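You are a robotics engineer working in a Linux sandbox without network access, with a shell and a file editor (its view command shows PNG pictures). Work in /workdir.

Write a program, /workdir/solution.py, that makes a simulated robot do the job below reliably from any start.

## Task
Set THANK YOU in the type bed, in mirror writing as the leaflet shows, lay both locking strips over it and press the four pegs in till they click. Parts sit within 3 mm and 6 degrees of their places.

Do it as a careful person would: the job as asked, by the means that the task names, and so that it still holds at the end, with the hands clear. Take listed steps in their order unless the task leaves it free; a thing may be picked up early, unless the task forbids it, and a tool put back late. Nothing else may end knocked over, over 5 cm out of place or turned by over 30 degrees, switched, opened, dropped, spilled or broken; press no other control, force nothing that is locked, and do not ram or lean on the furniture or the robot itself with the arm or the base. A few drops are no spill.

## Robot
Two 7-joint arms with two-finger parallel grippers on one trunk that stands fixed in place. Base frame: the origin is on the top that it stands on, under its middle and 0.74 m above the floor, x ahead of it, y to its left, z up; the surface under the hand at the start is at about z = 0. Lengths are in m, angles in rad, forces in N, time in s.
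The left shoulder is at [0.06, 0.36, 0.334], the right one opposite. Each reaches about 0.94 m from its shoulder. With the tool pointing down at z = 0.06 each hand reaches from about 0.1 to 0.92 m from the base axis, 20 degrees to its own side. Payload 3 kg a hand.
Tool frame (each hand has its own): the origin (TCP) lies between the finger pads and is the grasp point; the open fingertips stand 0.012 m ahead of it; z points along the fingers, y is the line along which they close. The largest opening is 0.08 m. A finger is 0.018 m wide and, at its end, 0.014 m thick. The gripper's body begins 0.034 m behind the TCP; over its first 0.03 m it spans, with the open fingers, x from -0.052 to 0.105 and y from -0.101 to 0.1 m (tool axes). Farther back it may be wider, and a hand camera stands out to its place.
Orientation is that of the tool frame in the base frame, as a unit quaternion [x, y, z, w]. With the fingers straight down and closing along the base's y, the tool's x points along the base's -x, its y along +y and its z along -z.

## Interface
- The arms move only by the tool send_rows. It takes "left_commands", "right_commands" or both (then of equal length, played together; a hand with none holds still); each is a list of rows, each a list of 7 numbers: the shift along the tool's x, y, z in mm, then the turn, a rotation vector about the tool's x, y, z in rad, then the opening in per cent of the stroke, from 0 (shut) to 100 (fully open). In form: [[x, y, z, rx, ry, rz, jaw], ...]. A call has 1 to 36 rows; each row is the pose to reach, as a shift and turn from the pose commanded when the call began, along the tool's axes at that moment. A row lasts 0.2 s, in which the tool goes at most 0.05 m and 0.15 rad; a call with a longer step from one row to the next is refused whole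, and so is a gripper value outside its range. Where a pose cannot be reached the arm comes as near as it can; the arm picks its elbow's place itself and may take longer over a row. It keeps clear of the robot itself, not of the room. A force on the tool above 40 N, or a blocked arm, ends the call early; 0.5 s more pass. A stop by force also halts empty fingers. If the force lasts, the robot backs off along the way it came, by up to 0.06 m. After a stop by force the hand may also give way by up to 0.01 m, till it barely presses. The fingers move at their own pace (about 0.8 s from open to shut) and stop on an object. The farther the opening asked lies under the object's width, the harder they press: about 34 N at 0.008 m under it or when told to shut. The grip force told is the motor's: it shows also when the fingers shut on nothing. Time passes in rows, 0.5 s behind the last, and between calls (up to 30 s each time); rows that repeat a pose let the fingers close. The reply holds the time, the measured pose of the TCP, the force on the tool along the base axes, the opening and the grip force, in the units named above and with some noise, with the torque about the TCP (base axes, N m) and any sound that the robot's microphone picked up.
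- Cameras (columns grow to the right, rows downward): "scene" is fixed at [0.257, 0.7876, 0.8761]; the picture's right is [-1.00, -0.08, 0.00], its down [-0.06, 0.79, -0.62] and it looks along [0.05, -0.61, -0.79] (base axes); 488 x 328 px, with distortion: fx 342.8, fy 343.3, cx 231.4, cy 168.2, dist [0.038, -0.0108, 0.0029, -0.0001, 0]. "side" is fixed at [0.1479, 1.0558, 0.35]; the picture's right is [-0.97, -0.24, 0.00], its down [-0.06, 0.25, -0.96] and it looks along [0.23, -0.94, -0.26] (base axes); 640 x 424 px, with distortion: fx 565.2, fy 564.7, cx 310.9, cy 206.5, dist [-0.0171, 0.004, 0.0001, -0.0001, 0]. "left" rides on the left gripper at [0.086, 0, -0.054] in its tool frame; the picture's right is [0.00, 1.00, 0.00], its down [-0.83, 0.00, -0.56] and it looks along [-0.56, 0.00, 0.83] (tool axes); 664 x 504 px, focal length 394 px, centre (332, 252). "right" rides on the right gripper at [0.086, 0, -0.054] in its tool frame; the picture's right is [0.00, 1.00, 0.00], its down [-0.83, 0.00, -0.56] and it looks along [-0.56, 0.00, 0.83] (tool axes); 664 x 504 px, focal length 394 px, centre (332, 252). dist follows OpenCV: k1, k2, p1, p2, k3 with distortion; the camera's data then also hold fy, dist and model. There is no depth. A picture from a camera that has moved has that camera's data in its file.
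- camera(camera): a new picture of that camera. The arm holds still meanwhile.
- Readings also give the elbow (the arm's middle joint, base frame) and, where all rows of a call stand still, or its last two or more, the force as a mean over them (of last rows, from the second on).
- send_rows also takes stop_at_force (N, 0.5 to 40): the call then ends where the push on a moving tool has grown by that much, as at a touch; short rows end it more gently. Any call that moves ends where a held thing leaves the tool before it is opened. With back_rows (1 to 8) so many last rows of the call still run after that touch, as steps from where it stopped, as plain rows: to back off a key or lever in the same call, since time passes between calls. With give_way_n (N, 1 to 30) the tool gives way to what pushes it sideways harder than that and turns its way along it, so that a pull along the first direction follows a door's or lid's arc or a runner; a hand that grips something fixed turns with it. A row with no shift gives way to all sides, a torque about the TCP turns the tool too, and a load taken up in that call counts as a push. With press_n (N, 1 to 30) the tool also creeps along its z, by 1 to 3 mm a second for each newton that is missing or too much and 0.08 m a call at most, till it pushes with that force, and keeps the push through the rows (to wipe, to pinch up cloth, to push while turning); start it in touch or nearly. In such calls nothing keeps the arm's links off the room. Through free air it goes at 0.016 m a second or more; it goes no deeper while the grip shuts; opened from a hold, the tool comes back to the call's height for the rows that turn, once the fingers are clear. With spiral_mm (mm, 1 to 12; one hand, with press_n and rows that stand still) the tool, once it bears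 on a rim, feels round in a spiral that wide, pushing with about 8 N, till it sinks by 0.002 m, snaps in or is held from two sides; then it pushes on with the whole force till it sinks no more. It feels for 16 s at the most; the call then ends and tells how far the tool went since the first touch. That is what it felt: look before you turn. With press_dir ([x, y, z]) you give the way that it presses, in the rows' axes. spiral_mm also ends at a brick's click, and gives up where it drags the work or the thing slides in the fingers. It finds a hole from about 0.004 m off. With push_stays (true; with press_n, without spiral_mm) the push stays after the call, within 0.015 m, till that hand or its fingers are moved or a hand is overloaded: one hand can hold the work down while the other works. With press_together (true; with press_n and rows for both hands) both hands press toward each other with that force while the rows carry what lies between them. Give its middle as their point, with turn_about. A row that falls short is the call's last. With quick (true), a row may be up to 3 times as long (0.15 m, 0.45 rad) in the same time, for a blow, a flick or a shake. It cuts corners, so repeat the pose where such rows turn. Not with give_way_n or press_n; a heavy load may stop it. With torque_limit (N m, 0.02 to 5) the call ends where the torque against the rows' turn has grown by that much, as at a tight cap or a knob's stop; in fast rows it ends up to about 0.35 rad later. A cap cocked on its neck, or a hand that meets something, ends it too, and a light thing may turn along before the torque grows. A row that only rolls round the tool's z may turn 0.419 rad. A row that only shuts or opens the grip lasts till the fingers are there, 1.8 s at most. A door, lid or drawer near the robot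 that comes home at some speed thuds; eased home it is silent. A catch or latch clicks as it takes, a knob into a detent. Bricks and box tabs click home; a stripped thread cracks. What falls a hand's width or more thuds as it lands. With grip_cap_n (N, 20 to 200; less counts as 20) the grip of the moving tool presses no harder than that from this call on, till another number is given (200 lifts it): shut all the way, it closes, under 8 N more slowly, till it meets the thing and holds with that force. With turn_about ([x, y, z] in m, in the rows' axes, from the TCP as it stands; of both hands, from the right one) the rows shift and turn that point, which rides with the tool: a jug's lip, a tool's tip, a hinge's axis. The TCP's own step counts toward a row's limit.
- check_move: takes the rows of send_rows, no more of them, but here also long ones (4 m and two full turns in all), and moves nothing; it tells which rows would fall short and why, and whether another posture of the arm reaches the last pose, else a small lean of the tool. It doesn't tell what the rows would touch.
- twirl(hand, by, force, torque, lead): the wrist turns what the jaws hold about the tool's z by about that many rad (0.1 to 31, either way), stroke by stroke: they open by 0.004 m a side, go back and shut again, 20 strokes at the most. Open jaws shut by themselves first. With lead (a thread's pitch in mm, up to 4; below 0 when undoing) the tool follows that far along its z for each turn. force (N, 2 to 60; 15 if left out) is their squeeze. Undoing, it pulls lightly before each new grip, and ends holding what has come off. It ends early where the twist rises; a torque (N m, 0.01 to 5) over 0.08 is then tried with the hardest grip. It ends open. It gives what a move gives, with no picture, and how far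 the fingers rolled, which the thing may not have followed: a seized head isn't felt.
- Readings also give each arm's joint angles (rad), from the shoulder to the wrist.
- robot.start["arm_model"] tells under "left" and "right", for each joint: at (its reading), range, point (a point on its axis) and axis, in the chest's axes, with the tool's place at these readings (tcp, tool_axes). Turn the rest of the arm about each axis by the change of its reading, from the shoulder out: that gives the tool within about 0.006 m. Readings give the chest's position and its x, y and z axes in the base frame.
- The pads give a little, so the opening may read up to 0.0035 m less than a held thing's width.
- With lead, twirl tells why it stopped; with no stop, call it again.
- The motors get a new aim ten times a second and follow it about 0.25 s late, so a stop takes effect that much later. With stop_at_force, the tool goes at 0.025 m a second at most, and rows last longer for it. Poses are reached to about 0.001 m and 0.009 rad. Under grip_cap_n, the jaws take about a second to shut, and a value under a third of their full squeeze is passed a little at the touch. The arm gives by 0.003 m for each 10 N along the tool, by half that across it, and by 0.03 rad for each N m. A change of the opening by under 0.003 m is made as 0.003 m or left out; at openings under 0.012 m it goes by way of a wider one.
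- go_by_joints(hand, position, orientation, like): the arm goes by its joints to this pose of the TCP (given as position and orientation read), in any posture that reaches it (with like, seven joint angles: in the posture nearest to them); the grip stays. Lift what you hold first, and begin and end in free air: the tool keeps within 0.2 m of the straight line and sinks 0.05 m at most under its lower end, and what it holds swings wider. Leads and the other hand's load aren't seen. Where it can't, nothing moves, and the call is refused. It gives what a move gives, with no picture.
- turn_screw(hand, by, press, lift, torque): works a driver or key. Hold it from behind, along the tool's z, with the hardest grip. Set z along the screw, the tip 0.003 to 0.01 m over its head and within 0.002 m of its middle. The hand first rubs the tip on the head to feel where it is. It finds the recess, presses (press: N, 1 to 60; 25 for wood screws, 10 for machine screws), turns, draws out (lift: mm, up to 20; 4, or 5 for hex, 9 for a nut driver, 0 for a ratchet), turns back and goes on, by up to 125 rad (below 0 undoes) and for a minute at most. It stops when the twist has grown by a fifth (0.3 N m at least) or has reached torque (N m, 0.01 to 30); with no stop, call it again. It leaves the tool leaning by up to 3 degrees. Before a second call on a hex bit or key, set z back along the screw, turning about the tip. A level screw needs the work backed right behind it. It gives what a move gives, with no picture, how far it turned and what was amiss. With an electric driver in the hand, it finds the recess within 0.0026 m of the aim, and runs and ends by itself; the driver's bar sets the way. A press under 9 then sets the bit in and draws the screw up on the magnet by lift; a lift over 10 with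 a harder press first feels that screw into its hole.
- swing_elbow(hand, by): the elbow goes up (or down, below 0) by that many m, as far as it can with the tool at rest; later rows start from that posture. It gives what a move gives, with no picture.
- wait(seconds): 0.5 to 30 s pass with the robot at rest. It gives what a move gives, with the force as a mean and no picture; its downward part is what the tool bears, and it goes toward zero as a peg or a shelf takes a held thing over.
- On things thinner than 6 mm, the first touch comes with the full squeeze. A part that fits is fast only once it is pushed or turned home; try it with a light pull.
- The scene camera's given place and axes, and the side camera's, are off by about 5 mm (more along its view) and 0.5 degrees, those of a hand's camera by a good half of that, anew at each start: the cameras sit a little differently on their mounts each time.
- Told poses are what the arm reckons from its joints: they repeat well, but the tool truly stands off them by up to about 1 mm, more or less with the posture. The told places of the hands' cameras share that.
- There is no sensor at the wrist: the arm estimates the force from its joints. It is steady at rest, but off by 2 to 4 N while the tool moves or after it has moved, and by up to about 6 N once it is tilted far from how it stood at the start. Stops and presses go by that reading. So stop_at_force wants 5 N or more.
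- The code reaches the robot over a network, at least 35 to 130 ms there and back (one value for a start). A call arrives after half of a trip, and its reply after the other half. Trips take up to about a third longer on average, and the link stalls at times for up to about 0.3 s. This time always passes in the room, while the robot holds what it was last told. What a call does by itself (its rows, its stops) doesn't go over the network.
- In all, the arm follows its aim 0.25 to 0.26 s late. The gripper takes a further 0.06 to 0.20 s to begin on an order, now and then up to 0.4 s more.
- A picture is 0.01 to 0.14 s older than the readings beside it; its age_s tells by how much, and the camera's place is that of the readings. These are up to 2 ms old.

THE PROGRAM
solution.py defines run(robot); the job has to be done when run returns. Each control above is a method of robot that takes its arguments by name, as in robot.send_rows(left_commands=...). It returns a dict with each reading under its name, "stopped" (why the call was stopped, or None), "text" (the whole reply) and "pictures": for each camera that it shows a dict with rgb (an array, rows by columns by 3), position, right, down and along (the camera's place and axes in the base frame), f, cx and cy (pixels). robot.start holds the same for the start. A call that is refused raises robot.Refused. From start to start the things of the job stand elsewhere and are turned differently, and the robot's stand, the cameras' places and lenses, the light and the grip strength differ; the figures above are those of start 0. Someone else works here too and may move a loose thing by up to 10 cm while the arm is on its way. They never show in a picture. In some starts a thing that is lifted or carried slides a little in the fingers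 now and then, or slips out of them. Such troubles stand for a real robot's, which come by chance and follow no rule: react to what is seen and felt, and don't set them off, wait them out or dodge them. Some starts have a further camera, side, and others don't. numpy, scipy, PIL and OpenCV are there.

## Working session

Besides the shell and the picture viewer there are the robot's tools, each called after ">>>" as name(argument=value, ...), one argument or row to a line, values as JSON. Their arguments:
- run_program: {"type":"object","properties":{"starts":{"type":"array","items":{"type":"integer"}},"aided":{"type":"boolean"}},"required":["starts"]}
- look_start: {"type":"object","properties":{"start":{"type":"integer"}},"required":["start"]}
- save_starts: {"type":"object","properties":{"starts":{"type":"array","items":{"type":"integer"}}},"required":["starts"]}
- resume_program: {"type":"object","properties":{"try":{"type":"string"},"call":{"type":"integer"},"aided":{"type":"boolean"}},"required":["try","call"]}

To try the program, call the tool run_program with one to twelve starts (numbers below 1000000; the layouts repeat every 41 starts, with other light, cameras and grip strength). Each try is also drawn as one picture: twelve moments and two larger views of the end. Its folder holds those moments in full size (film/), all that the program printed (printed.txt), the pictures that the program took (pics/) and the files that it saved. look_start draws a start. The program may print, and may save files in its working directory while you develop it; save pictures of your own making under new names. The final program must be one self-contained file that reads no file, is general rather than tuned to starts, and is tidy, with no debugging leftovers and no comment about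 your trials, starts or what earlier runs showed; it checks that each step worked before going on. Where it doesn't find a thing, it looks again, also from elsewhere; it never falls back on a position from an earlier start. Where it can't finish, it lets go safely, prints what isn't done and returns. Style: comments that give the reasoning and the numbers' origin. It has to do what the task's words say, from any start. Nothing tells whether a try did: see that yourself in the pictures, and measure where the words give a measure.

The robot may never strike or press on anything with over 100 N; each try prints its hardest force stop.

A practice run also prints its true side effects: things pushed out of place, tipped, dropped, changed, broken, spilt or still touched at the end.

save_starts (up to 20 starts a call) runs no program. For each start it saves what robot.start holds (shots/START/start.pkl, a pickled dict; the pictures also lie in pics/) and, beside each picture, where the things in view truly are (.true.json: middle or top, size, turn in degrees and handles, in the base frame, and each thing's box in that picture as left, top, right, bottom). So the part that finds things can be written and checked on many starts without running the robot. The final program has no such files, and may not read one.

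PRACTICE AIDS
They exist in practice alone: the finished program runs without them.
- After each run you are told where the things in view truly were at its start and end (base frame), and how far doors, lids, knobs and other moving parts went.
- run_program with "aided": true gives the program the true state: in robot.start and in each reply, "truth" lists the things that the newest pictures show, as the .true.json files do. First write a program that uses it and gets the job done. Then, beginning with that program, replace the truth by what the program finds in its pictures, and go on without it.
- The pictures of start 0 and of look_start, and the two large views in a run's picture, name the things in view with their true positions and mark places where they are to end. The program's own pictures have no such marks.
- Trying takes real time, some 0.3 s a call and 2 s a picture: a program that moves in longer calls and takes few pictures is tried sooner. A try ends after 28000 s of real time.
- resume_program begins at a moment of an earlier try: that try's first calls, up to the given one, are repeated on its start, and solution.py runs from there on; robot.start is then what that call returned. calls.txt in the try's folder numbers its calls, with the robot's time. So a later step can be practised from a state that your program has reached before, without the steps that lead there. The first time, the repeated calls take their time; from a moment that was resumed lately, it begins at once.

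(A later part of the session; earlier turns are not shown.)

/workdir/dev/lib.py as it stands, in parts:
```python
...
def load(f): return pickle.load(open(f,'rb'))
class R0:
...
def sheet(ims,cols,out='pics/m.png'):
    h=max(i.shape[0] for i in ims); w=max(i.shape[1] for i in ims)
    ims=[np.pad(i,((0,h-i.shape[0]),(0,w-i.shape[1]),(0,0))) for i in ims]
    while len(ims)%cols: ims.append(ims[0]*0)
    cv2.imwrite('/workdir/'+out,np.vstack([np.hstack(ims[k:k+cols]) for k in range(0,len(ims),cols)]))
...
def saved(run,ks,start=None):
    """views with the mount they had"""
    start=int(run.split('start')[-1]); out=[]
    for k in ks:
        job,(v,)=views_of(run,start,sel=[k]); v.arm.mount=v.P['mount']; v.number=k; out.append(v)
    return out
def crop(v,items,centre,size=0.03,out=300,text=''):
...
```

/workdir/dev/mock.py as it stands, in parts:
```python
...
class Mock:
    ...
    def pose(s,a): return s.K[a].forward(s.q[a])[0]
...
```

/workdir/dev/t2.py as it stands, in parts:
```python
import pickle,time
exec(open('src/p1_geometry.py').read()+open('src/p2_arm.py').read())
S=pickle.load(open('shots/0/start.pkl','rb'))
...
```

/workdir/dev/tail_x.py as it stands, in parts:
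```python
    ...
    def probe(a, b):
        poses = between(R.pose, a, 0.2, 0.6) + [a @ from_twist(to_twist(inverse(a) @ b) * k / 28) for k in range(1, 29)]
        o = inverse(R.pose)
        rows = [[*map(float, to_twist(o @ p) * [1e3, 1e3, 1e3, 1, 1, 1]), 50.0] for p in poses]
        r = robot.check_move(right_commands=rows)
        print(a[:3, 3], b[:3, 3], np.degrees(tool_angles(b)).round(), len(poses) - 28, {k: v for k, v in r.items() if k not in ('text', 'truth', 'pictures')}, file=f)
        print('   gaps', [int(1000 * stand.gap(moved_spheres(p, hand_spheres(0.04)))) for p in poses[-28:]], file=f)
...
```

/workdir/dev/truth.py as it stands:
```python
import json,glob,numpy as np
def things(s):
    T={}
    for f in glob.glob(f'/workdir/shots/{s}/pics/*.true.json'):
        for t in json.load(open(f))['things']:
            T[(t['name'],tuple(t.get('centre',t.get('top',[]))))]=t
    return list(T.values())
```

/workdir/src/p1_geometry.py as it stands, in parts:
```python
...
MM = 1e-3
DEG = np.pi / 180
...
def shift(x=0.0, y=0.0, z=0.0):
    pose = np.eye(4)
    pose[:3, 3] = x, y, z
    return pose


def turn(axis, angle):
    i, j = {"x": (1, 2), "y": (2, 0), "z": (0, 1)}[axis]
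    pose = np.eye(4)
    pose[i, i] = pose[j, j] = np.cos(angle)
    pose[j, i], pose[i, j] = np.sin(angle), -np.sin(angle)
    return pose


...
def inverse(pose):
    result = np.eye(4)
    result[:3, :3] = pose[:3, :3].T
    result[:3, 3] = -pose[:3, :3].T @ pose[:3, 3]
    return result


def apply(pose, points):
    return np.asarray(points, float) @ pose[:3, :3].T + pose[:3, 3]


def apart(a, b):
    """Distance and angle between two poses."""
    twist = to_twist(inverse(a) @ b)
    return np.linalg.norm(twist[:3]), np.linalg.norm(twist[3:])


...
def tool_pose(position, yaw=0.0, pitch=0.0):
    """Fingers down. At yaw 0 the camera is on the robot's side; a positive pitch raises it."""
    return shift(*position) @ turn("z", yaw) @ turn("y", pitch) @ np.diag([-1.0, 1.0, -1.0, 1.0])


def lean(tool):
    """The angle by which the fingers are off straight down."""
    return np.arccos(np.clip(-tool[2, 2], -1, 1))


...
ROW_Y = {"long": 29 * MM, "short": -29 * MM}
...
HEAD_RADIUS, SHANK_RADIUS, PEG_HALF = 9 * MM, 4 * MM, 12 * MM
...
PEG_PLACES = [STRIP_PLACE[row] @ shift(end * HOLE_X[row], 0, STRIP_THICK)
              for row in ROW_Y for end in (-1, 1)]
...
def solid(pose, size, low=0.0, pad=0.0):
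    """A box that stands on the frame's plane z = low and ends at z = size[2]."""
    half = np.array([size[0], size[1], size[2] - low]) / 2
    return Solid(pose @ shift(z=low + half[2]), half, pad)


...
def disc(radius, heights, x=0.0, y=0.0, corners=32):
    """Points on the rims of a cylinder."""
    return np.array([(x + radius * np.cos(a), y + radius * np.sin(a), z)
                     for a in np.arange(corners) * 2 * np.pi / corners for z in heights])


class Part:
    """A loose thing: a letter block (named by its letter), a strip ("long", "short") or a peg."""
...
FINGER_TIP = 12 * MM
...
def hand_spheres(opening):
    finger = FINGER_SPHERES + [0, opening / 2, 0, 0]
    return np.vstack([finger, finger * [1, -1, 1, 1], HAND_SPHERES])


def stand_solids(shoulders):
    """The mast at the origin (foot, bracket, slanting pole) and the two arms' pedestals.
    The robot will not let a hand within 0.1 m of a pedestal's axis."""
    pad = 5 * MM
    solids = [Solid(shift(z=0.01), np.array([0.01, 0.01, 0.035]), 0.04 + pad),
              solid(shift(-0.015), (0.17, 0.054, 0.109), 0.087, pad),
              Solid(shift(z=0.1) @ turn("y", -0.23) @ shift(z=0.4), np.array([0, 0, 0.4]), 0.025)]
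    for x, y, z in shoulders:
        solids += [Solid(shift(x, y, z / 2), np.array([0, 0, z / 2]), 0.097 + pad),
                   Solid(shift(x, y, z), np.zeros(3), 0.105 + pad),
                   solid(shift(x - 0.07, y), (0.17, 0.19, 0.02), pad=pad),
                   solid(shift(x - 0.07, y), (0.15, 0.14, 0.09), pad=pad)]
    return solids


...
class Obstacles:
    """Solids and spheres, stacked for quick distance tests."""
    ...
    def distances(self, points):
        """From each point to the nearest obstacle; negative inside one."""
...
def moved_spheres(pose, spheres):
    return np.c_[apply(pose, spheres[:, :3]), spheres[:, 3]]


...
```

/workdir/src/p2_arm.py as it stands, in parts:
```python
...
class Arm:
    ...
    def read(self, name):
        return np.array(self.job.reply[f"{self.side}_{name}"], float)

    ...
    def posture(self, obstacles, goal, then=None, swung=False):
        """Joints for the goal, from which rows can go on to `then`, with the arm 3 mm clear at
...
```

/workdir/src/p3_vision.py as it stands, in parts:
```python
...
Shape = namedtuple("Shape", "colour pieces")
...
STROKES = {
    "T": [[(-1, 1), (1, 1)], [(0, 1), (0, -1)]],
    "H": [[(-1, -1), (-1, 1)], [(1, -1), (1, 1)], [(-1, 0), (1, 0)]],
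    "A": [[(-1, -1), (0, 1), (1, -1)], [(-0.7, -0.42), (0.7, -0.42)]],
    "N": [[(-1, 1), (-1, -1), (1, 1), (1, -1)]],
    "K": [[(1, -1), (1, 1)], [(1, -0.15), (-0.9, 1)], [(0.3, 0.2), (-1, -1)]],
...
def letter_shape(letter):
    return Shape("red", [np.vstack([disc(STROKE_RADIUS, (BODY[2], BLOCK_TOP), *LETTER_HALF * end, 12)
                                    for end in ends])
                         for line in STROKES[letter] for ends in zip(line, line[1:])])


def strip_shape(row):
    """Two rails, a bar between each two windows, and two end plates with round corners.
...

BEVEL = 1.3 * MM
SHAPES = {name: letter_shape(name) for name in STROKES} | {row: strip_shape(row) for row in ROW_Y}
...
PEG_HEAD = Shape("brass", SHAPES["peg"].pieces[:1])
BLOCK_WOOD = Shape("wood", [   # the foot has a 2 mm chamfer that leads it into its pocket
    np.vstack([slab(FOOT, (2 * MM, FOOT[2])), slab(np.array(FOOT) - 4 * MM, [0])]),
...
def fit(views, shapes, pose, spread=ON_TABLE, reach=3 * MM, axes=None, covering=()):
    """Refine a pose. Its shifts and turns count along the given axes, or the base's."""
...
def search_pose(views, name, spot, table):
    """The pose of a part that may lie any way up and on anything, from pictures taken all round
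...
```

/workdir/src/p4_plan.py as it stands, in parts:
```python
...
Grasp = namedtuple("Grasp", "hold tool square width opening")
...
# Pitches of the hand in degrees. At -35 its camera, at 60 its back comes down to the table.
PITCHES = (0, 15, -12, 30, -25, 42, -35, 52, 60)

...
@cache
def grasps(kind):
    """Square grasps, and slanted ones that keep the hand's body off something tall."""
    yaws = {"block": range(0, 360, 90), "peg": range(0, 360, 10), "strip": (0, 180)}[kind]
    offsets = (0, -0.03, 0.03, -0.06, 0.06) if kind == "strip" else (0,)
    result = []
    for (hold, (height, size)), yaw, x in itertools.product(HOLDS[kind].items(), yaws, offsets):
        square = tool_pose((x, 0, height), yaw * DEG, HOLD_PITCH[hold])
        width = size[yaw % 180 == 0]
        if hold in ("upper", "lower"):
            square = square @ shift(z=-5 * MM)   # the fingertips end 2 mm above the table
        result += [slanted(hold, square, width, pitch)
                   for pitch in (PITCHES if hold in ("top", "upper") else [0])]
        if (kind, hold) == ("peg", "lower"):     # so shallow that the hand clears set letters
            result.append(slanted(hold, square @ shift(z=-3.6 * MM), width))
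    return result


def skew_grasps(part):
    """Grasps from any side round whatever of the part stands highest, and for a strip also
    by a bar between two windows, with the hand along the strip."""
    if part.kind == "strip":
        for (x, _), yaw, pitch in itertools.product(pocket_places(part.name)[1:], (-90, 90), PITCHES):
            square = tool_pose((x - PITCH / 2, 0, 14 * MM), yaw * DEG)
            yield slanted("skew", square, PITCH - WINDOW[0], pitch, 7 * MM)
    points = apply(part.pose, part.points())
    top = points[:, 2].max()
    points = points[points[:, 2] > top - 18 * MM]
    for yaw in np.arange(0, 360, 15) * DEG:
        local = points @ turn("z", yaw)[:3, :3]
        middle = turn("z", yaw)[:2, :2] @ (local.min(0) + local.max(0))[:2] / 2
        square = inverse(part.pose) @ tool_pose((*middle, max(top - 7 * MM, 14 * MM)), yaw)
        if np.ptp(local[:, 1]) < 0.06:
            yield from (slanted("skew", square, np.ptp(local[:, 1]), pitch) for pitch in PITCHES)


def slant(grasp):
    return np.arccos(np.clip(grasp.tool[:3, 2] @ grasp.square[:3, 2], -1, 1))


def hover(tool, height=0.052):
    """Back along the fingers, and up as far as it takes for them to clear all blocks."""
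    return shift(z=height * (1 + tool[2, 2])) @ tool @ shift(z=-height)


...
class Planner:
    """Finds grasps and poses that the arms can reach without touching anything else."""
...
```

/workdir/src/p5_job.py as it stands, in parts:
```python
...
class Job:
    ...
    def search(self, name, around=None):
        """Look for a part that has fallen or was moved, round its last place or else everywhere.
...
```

```bash
cd /workdir; cat runs/023*/printed.txt; cat > /tmp/a.py <<'E'
exec(open('dev/lib.py').read())
import re
D=load('runs/023_start0/probe.pkl'); job=Job(R0(0)); S=job.table.stand
names=['foot','bracket','pole']
rows=[]
for side,q,qo,lead,poses,ans in D:
    txt=ans or ''; m=re.search(r'row (\d+): (.*?);',str(txt))
    if not m: k=None
    else: k=int(m[1])-1-len(lead)
    if k is not None and k<1: rows.append((side,'early',m[2])); continue
    P=poses[-1] if k is None else poses[k-1]
    H=moved_spheres(P,hand_spheres(0.03))
    g=[Obstacles([s._replace(pad=s.pad-0.005*(i<2))]).distances(H[:,:3])-H[:,3] for i,s in enumerate(S[:3])]
    i=int(np.argmin([x.min() for x in g])); j=g[i].argmin()
    rows.append((side,round(lean(P)/DEG)*int(np.sign(P[2,0])),k,names[i],round(g[i].min()*1000,1),(hand_spheres(0.03)[j,:3]*1000).round().tolist(),round(np.hypot(*P[:2,3])*1000),m and m[2][-20:]))
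for r in sorted(rows,key=lambda r:str(r[1])): print(*r)
E
python /tmp/a.py | awk 'NR%2==0' | head -130
```

```text
left -1 17 foot -14.6 [-47.0, 14.0, -50.0] 86 eet the robot's body
right -1 18 foot -11.5 [93.0, 0.0, -66.0] 142 eet the robot's body
right -10 19 bracket -16.3 [-47.0, -14.0, -78.0] 78 eet the robot's body
left -2 18 bracket -9.6 [93.0, 0.0, -66.0] 142 eet the robot's body
left -2 18 bracket -16.9 [-47.0, -14.0, -78.0] 82 eet the robot's body
right -2 17 bracket -5.6 [-47.0, -14.0, -78.0] 86 eet the robot's body
right -20 22 bracket -11.6 [-47.0, -14.0, -78.0] 66 eet the robot's body
left -21 22 bracket -7.5 [0.0, 16.0, -66.0] 66 eet the robot's body
left -23 22 bracket -6.8 [-47.0, 0.0, -78.0] 66 eet the robot's body
right -24 23 bracket -13.9 [-47.0, -14.0, -50.0] 62 eet the robot's body
right -24 22 bracket -10.7 [-47.0, 14.0, -78.0] 66 eet the robot's body
left -25 22 bracket -14.2 [-47.0, -14.0, -50.0] 66 eet the robot's body
right -26 22 bracket -14.5 [-47.0, -14.0, -50.0] 66 eet the robot's body
left -3 18 bracket -11.0 [0.0, 16.0, -66.0] 82 eet the robot's body
right -3 17 bracket -13.6 [93.0, 0.0, -66.0] 146 eet the robot's body
left -30 22 bracket -12.5 [-47.0, 14.0, -50.0] 66 eet the robot's body
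right -31 23 bracket -16.1 [-47.0, -14.0, -50.0] 62 eet the robot's body
right -31 24 foot -7.3 [-6.0, -18.0, 9.0] 58 eet the robot's body
right -31 24 foot -11.8 [-6.0, -18.0, 9.0] 58 eet the robot's body
left -33 21 bracket -9.6 [-47.0, 14.0, -50.0] 70 eet the robot's body
left -33 22 bracket -16.6 [-47.0, -14.0, -50.0] 66 eet the robot's body
right -34 None foot -11.7 [-6.0, -18.0, 9.0] 50 None
right -34 22 bracket -16.8 [-47.0, 0.0, -50.0] 66 eet the robot's body
left -36 22 bracket -9.1 [-47.0, -14.0, -50.0] 66 eet the robot's body
right -36 24 foot -10.2 [-6.0, -18.0, 9.0] 58 eet the robot's body
left -37 22 bracket -14.5 [-47.0, -14.0, -50.0] 66 eet the robot's body
left -39 22 bracket -16.5 [-47.0, -14.0, -50.0] 66 eet the robot's body
left -39 24 foot -9.9 [-6.0, -18.0, 9.0] 58 eet the robot's body
left -4 18 bracket -6.4 [0.0, 16.0, -66.0] 82 eet the robot's body
right -4 17 bracket -4.0 [-47.0, -14.0, -78.0] 86 eet the robot's body
right -4 18 bracket -3.7 [-47.0, -14.0, -78.0] 82 eet the robot's body
left -5 18 bracket -7.6 [0.0, 16.0, -66.0] 82 eet the robot's body
left -6 16 foot -14.3 [93.0, 0.0, -66.0] 150 eet the robot's body
left -6 18 bracket -6.4 [0.0, -16.0, -66.0] 82 eet the robot's body
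left -7 18 foot -11.2 [93.0, 0.0, -66.0] 142 eet the robot's body
right -7 19 bracket -16.4 [-47.0, -14.0, -78.0] 78 eet the robot's body
left -9 15 foot -13.6 [93.0, 0.0, -66.0] 154 eet the robot's body
left -9 18 foot -7.9 [93.0, 0.0, -66.0] 142 eet the robot's body
right -9 18 foot -3.9 [93.0, 0.0, -66.0] 142 eet the robot's body
right -9 22 bracket -16.3 [68.0, 0.0, -76.0] 126 eet the robot's body
right 0 17 bracket -14.9 [0.0, -16.0, -66.0] 86 eet the robot's body
right 0 17 bracket -17.8 [0.0, 48.0, -66.0] 86 eet the robot's body
left 1 17 bracket -8.7 [0.0, 16.0, -66.0] 86 eet the robot's body
left 10 14 foot -15.1 [-47.0, 14.0, -50.0] 98 eet the robot's body
left 2 16 foot -13.2 [-47.0, 14.0, -50.0] 90 eet the robot's body
right 2 16 foot -12.9 [-47.0, -14.0, -50.0] 90 eet the robot's body
left 3 16 bracket -15.3 [0.0, -48.0, -100.0] 90 eet the robot's body
right 4 20 bracket -7.5 [93.0, 0.0, -66.0] 134 eet the robot's body
right 4 15 bracket -11.4 [-47.0, -14.0, -78.0] 94 eet the robot's body
right 40 24 pole -9.4 [93.0, 0.0, -66.0] 58 eet the robot's body
left 41 24 foot -10.5 [6.0, -18.0, 9.0] 58 eet the robot's body
right 41 25 foot -15.6 [6.0, -18.0, 9.0] 54 eet the robot's body
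left 42 25 pole -10.7 [93.0, 0.0, -66.0] 54 eet the robot's body
right 42 25 foot -10.7 [6.0, -18.0, 9.0] 54 eet the robot's body
left 43 25 foot -15.7 [6.0, 18.0, 9.0] 54 eet the robot's body
left 43 25 foot -14.8 [6.0, -18.0, 9.0] 54 eet the robot's body
right 43 24 foot -7.0 [6.0, -18.0, 9.0] 58 eet the robot's body
left 44 24 foot -6.1 [6.0, -18.0, 9.0] 58 eet the robot's body
left 44 21 foot -0.8 [6.0, -26.0, 9.0] 70 eet the robot's body
right 44 25 foot -14.3 [6.0, 18.0, 9.0] 54 eet the robot's body
left 45 23 foot -11.3 [6.0, -26.0, 9.0] 62 eet the robot's body
right 45 25 foot -9.8 [6.0, -18.0, 9.0] 54 eet the robot's body
left 46 25 foot -10.9 [6.0, 18.0, 9.0] 54 eet the robot's body
left 46 24 foot -9.5 [6.0, 18.0, 9.0] 58 eet the robot's body
right 46 24 foot -11.3 [6.0, -18.0, 9.0] 58 eet the robot's body
left 47 25 foot -10.7 [6.0, -18.0, 9.0] 54 eet the robot's body
left 47 None foot -15.7 [6.0, 18.0, 9.0] 50 None
right 47 None foot -16.3 [6.0, 18.0, 9.0] 50 None
left 48 25 foot -16.3 [6.0, -18.0, 9.0] 54 eet the robot's body
left 48 21 foot -0.4 [6.0, -18.0, 9.0] 70 eet the robot's body
left 48 22 foot 2.8 [6.0, -18.0, 9.0] 66 eet the robot's body
right 48 None foot -13.1 [6.0, 18.0, 9.0] 50 None
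right 48 24 foot -14.6 [6.0, 18.0, 9.0] 58 eet the robot's body
left 49 20 foot 2.3 [6.0, 26.0, 9.0] 74 eet the robot's body
left 49 None foot -14.4 [6.0, 18.0, 9.0] 50 None
right 49 22 foot 1.3 [6.0, -18.0, 9.0] 66 eet the robot's body
left 5 22 bracket -25.0 [93.0, 0.0, -66.0] 126 eet the robot's body
left 50 21 foot -0.0 [6.0, 26.0, 9.0] 70 eet the robot's body
left 50 None foot -16.5 [6.0, 18.0, 9.0] 50 None
right 50 25 foot -8.6 [6.0, -18.0, 9.0] 54 eet the robot's body
right 50 None foot -19.3 [6.0, -26.0, 9.0] 50 None
right 51 25 foot -14.9 [6.0, -18.0, 9.0] 54 eet the robot's body
right 51 21 foot 1.6 [6.0, 18.0, 9.0] 70 eet the robot's body
left 52 21 foot 1.2 [6.0, 18.0, 9.0] 70 eet the robot's body
left 52 None foot -17.6 [6.0, 18.0, 9.0] 50 None
right 52 24 foot -13.8 [6.0, 18.0, 9.0] 58 eet the robot's body
left 53 23 foot -9.1 [6.0, -26.0, 9.0] 62 eet the robot's body
left 53 24 foot -12.5 [6.0, -26.0, 9.0] 58 eet the robot's body
right 53 21 foot 4.9 [6.0, -18.0, 9.0] 70 eet the robot's body
right 53 20 foot 1.6 [6.0, -26.0, 9.0] 74 eet the robot's body
right 54 25 foot -8.7 [6.0, 18.0, 9.0] 54 eet the robot's body
right 54 None foot -18.1 [6.0, -18.0, 9.0] 50 None
right 54 None foot -17.1 [6.0, -18.0, 9.0] 50 None
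left 55 24 foot -14.4 [6.0, -26.0, 9.0] 58 eet the robot's body
left 55 None foot -17.7 [6.0, 18.0, 9.0] 50 None
right 55 21 foot 0.6 [6.0, -18.0, 9.0] 70 eet the robot's body
left 56 25 foot -11.3 [6.0, -18.0, 9.0] 54 eet the robot's body
left 56 25 foot -10.1 [6.0, -18.0, 9.0] 54 eet the robot's body
right 56 None foot -18.0 [6.0, -18.0, 9.0] 50 None
left 57 None foot -13.2 [6.0, 18.0, 9.0] 50 None
left 57 21 foot 1.8 [6.0, -18.0, 9.0] 70 eet the robot's body
right 57 None foot -14.0 [6.0, -18.0, 9.0] 50 None
right 57 21 foot 1.0 [6.0, 18.0, 9.0] 70 eet the robot's body
right 57 22 foot 3.1 [6.0, 18.0, 9.0] 66 eet the robot's body
right 58 21 foot 1.8 [6.0, -18.0, 9.0] 70 eet the robot's body
left 59 21 foot 0.4 [6.0, -26.0, 9.0] 70 eet the robot's body
left 59 21 foot 0.5 [6.0, 26.0, 9.0] 70 eet the robot's body
left 59 21 foot 2.6 [6.0, -18.0, 9.0] 70 eet the robot's body
left 59 None foot -12.8 [6.0, -18.0, 9.0] 50 None
left 6 21 foot -1.1 [93.0, 0.0, -66.0] 130 eet the robot's body
left 6 21 bracket -23.1 [93.0, 0.0, -66.0] 130 eet the robot's body
left 6 15 foot -14.6 [-47.0, -14.0, -50.0] 94 eet the robot's body
left 60 21 foot 0.4 [6.0, -26.0, 9.0] 70 eet the robot's body
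left 7 15 bracket -18.5 [0.0, 48.0, -66.0] 94 eet the robot's body
right 7 15 bracket -16.1 [0.0, 48.0, -66.0] 94 eet the robot's body
left 9 None bracket -18.9 [93.0, 0.0, -66.0] 110 None
left 9 14 foot -10.6 [-47.0, 0.0, -50.0] 98 eet the robot's body
right 9 23 bracket -1.9 [93.0, 0.0, -66.0] 122 eet the robot's body
right 9 14 bracket -14.2 [0.0, 16.0, -100.0] 98 eet the robot's body
right 9 11 bracket -6.6 [0.0, 0.0, -135.0] 110 eet the robot's body
```

```bash
cd /workdir; python - <<'E'
s=open('src/p4_plan.py').read()
old=s[s.index("PITCHES = "):s.index("@cache\ndef grasps")]
new='''PITCHES = (0, 15, -12, 30, -25, 42, -35, 49, 54, 60)


def slanted(hold, square, width, pitch=0, room=11 * MM):
    """The hand leans about the pads' middle, 5 mm ahead of the TCP. A slanted finger's corner
    reaches lower, so the hand stays back by as much."""
    ahead, pitch = 5 * MM, pitch * DEG
    back = (FINGER_TIP - ahead) * (np.cos(pitch) - 1) + 9 * MM * abs(np.sin(pitch))
    tool = square @ shift(z=ahead - back) @ turn("y", pitch) @ shift(z=-ahead)
    return Grasp(hold, tool, square, width, width + room)


'''
s=s.replace(old,new)
old=s[s.index("    points = apply(part.pose, part.points())\n    top"):s.index("def slant(")]
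new='''    points = apply(part.pose, part.points())
    top = points[:, 2].max()
    points = points[points[:, 2] > top - 18 * MM]
    # The shallow grip is for a part that lies on something.
    heights = {max(top - depth, 14 * MM) for depth in (7 * MM, 2.5 * MM)}
    for yaw, height in itertools.product(np.arange(0, 360, 15) * DEG, heights):
        frame = turn("z", yaw)
        x, y, _ = apply(inverse(frame), points).T
        # The pads go between the two places where they will first touch.
        touch = (x[y > y.max() - MM].mean() + x[y < y.min() + MM].mean()) / 2
        square = inverse(part.pose) @ frame @ tool_pose((touch, (y.max() + y.min()) / 2, height))
        if np.ptp(y) < 0.06:
            yield from (slanted("skew", square, np.ptp(y), pitch) for pitch in PITCHES)


'''
s=s.replace(old,new)
open('src/p4_plan.py','w').write(s)
E
cat > /tmp/a.py <<'E'
import sys; sys.argv=['x']
exec(open('dev/mock.py').read().split("if __name__")[0])
for k in (10,22,24):
    W=Mock(k,1,0); job=Job(W); T=job.table; T.bed,T.leaflet,T.rack=W.T.bed,W.T.leaflet,W.T.rack
    for a in job.arms: a.bed=T.bed
    T.parts=[p for p in W.T.parts if p.name in('peg','E','L')]
    for p in T.parts:
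        if p.name!='peg' or np.hypot(*p.pose[:2,3])>0.1: continue
        pl=Planner(job,p,PEG_PLACES[0])
        print(k,p.pose[:3,3],'axis',p.pose[:3,2])
        res=[]
        for g in grasps('peg')+list(skew_grasps(p)):
            tool=p.pose@g.tool
            if lean(tool)>62*DEG or lean(p.pose@g.square)>48*DEG: continue
            hand=hand_spheres(g.opening)
            gap=min(pl.obstacles.gap(moved_spheres(hover(tool,h),hand)) for h in (0,.02,.052))
            st=min(pl.stand.gap(moved_spheres(hover(tool,h),hand)) for h in (0,.02,.052))
            H=moved_spheres(tool,hand); j=(pl.stand.distances(H[:,:3])-H[:,3]).argmin()
            res.append((round(float(gap*1000),1),round(float(st*1000),1),g.hold,round(g.width*1000),round(lean(tool)/DEG),tool[:3,2].round(2).tolist(),(hand[j]*1000).round().tolist(),tool))
        res.sort(key=lambda r:(-min(r[0],1.6),-r[1]))
        for r in res[:5]: print('  ',r[:-1],[a.posture(pl.room,hover(r[-1]),r[-1],True) is not None for a in job.arms])
E
python /tmp/a.py
```

```text
10 [0.089 0.013 0.009] axis [-0.731 -0.682  0.   ]
   (4.2, 8.0, 'skew', 26, 54, [-0.81, -0.0, -0.59], [93.0, 0.0, -66.0, 20.0]) [True, True]
   (4.2, 7.9, 'skew', 27, 54, [-0.78, 0.21, -0.59], [93.0, 0.0, -66.0, 20.0]) [True, True]
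   (4.2, 7.7, 'skew', 23, 54, [-0.78, -0.21, -0.59], [93.0, 0.0, -66.0, 20.0]) [True, True]
   (4.2, 7.2, 'skew', 27, 54, [-0.7, 0.4, -0.59], [93.0, 0.0, -66.0, 20.0]) [True, True]
   (2.7, 6.9, 'skew', 26, 54, [-0.81, -0.0, -0.59], [93.0, 0.0, -66.0, 20.0]) [True, True]
22 [0.09  0.003 0.009] axis [ 0.914 -0.407  0.   ]
   (4.2, 11.3, 'skew', 20, 54, [-0.78, 0.21, -0.59], [93.0, 0.0, -66.0, 20.0]) [True, True]
   (4.2, 11.1, 'skew', 19, 54, [-0.7, 0.4, -0.59], [93.0, 0.0, -66.0, 20.0]) [True, True]
   (2.7, 10.4, 'skew', 20, 54, [-0.78, 0.21, -0.59], [93.0, 0.0, -66.0, 20.0]) [True, True]
   (2.7, 10.1, 'skew', 19, 54, [-0.7, 0.4, -0.59], [93.0, 0.0, -66.0, 20.0]) [True, True]
   (4.2, 9.0, 'skew', 21, 54, [-0.57, 0.57, -0.59], [93.0, 0.0, -66.0, 20.0]) [True, True]
24 [ 0.075 -0.015  0.009] axis [ 0.974 -0.225  0.   ]
   (1.6, 1.6, 'skew', 20, 54, [-0.81, -0.0, -0.59], [93.0, 0.0, -66.0, 20.0]) [True, True]
   (1.6, 1.6, 'skew', 18, 54, [-0.78, 0.21, -0.59], [93.0, 0.0, -66.0, 20.0]) [True, True]
   (1.4, 1.4, 'skew', 21, 54, [-0.7, 0.4, -0.59], [93.0, 0.0, -66.0, 20.0]) [True, True]
   (0.3, 0.3, 'skew', 20, 54, [-0.81, -0.0, -0.59], [93.0, 0.0, -66.0, 20.0]) [True, True]
   (0.3, 0.3, 'skew', 18, 54, [-0.78, 0.21, -0.59], [93.0, 0.0, -66.0, 20.0]) [True, True]
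```

```bash
cd /workdir; python - <<'E'
s=open('src/p3_vision.py').read()
old=s[s.index("BEVEL = 1.3 * MM"):s.index("BLOCK_WOOD = ")]
new='''BEVEL = 1.5 * MM
SHAPES = {name: letter_shape(name) for name in STROKES} | {row: strip_shape(row) for row in ROW_Y}
HEAD_FACE = disc(HEAD_RADIUS - BEVEL, [PEG_HALF])
HEAD_CAP = np.vstack([HEAD_FACE, disc(HEAD_RADIUS, [PEG_HALF - BEVEL])])
SHAPES["peg"] = Shape("brass", [
    np.vstack([HEAD_CAP, disc(HEAD_RADIUS, [0])]),
    np.vstack([disc(SHANK_RADIUS, (MM, BEVEL - PEG_HALF)), disc(SHANK_RADIUS - BEVEL, [-PEG_HALF])])])
# A peg mirrors the strips, so over the bed any change of colour counts as an edge. Seen from the
# head's end its outline fits two slants; the rims of the head's bevel tell them apart.
PEG_RIMS = [Shape("any", [HEAD_FACE]), Shape("any", [HEAD_CAP])]
PEG_HEAD = [Shape("any", SHAPES["peg"].pieces[:1]), *PEG_RIMS]
WHOLE_PEG = [Shape("any", SHAPES["peg"].pieces), *PEG_RIMS]
'''
s=s.replace(old,new)
open('src/p3_vision.py','w').write(s)
s=open('src/p1_geometry.py').read()
s=s.replace("solid(shift(-0.015), (0.17, 0.054, 0.109), 0.087, pad),","solid(shift(-0.015), (0.17, 0.054, 0.109), 0.087, 2 * MM),")
open('src/p1_geometry.py','w').write(s)
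E
ls runs/*/search*.pkl; cat > /tmp/a.py <<'E'
exec(open('dev/lib.py').read())
ims=[]
for f in sorted(glob.glob('runs/*/search*.pkl')):
    run=f.rsplit('/',1)[0]; ks,name,spot,bed,leaf,parts=load(f)
    try: V=saved(run,ks)
    except Exception as e: print(f,e); continue
    job=V[0].arm.job; T=job.table; T.bed,T.leaflet=bed,leaf; T.parts=[Part(n,p) for n,p in parts]
    r=search_pose(V,name,spot,T)
    if r.pose is None: print(f,name,None); continue
    o=[]
    for sh in (SHAPES[name],Shape('any',SHAPES[name].pieces)):
        fs=[fit([v],[sh],r.pose,(MM,)*3+(0.03,)*3,1.5*MM) for v in V]
        o.append([round(float(x.agreement),2) for x in fs])
    print(f[5:],name,r.pose[:3,3],round(r.agreement,2),r.seen,*o)
    ims+=[crop(v,[([SHAPES[name]],r.pose)],r.pose[:3,3],0.03,160,f'{v.number}') for v in (V+V)[:5]]
sheet(ims,10)
E
python /tmp/a.py
```

```text
runs/015_start0/search37_42.pkl
runs/020_start1/search36_41.pkl
runs/020_start1/search42_43.pkl
runs/020_start19/search170_175.pkl
runs/020_start19/search177_182.pkl
runs/020_start19/search184_189.pkl
runs/020_start38/search21_22.pkl
runs/022_start19/search106_111.pkl
runs/022_start19/search90_95.pkl
runs/022_start19/search96_101.pkl
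015_start0/search37_42.pkl Y [ 0.278 -0.027 -0.   ] 0.81 446 [0.92, 0.97, 0.99, 0.91, 0.97, 0.96] [0.92, 0.96, 0.97, 0.91, 0.97, 0.96]
runs/020_start1/search36_41.pkl K None
020_start1/search42_43.pkl K [ 0.216  0.448 -0.001] 0.92 156 [0.98, 0.95] [0.96, 0.94]
020_start19/search170_175.pkl peg [0.39  0.076 0.022] 0.6 272 [0.3, 0.97, 0.51, 0.64, 0.64, 0.6] [0.68, 0.97, 0.55, 0.77, 0.64, 0.68]
020_start19/search177_182.pkl peg [0.389 0.076 0.012] 0.67 267 [0.5, 0.9, 0.81, 0.76, 0.66, 0.6] [0.55, 0.95, 0.81, 0.78, 0.68, 0.83]
020_start19/search184_189.pkl peg [0.39  0.076 0.022] 0.58 270 [0.55, 1.0, 0.53, 0.56, 0.62, 0.6] [0.62, 1.0, 0.53, 0.62, 0.65, 0.65]
020_start38/search21_22.pkl H [ 0.21  -0.329  0.045] 0.57 14 [0.5, 0.09] [0.5, 0.29]
022_start19/search106_111.pkl peg [0.308 0.191 0.04 ] 0.52 337 [0.81, 0.29, 0.63, 0.74, 0.57, 0.69] [0.85, 0.47, 0.51, 0.79, 0.64, 0.82]
022_start19/search90_95.pkl peg [0.489 0.367 0.012] 0.2 285 [0.34, 0.25, 0.0, 0.2, 0.23, 0.31] [0.34, 0.47, 0.25, 0.23, 0.32, 0.29]
022_start19/search96_101.pkl peg [0.308 0.191 0.041] 0.43 339 [0.58, 0.7, 0.77, 0.69, 0.56, 0.76] [0.66, 0.43, 0.79, 0.84, 0.65, 0.87]
```

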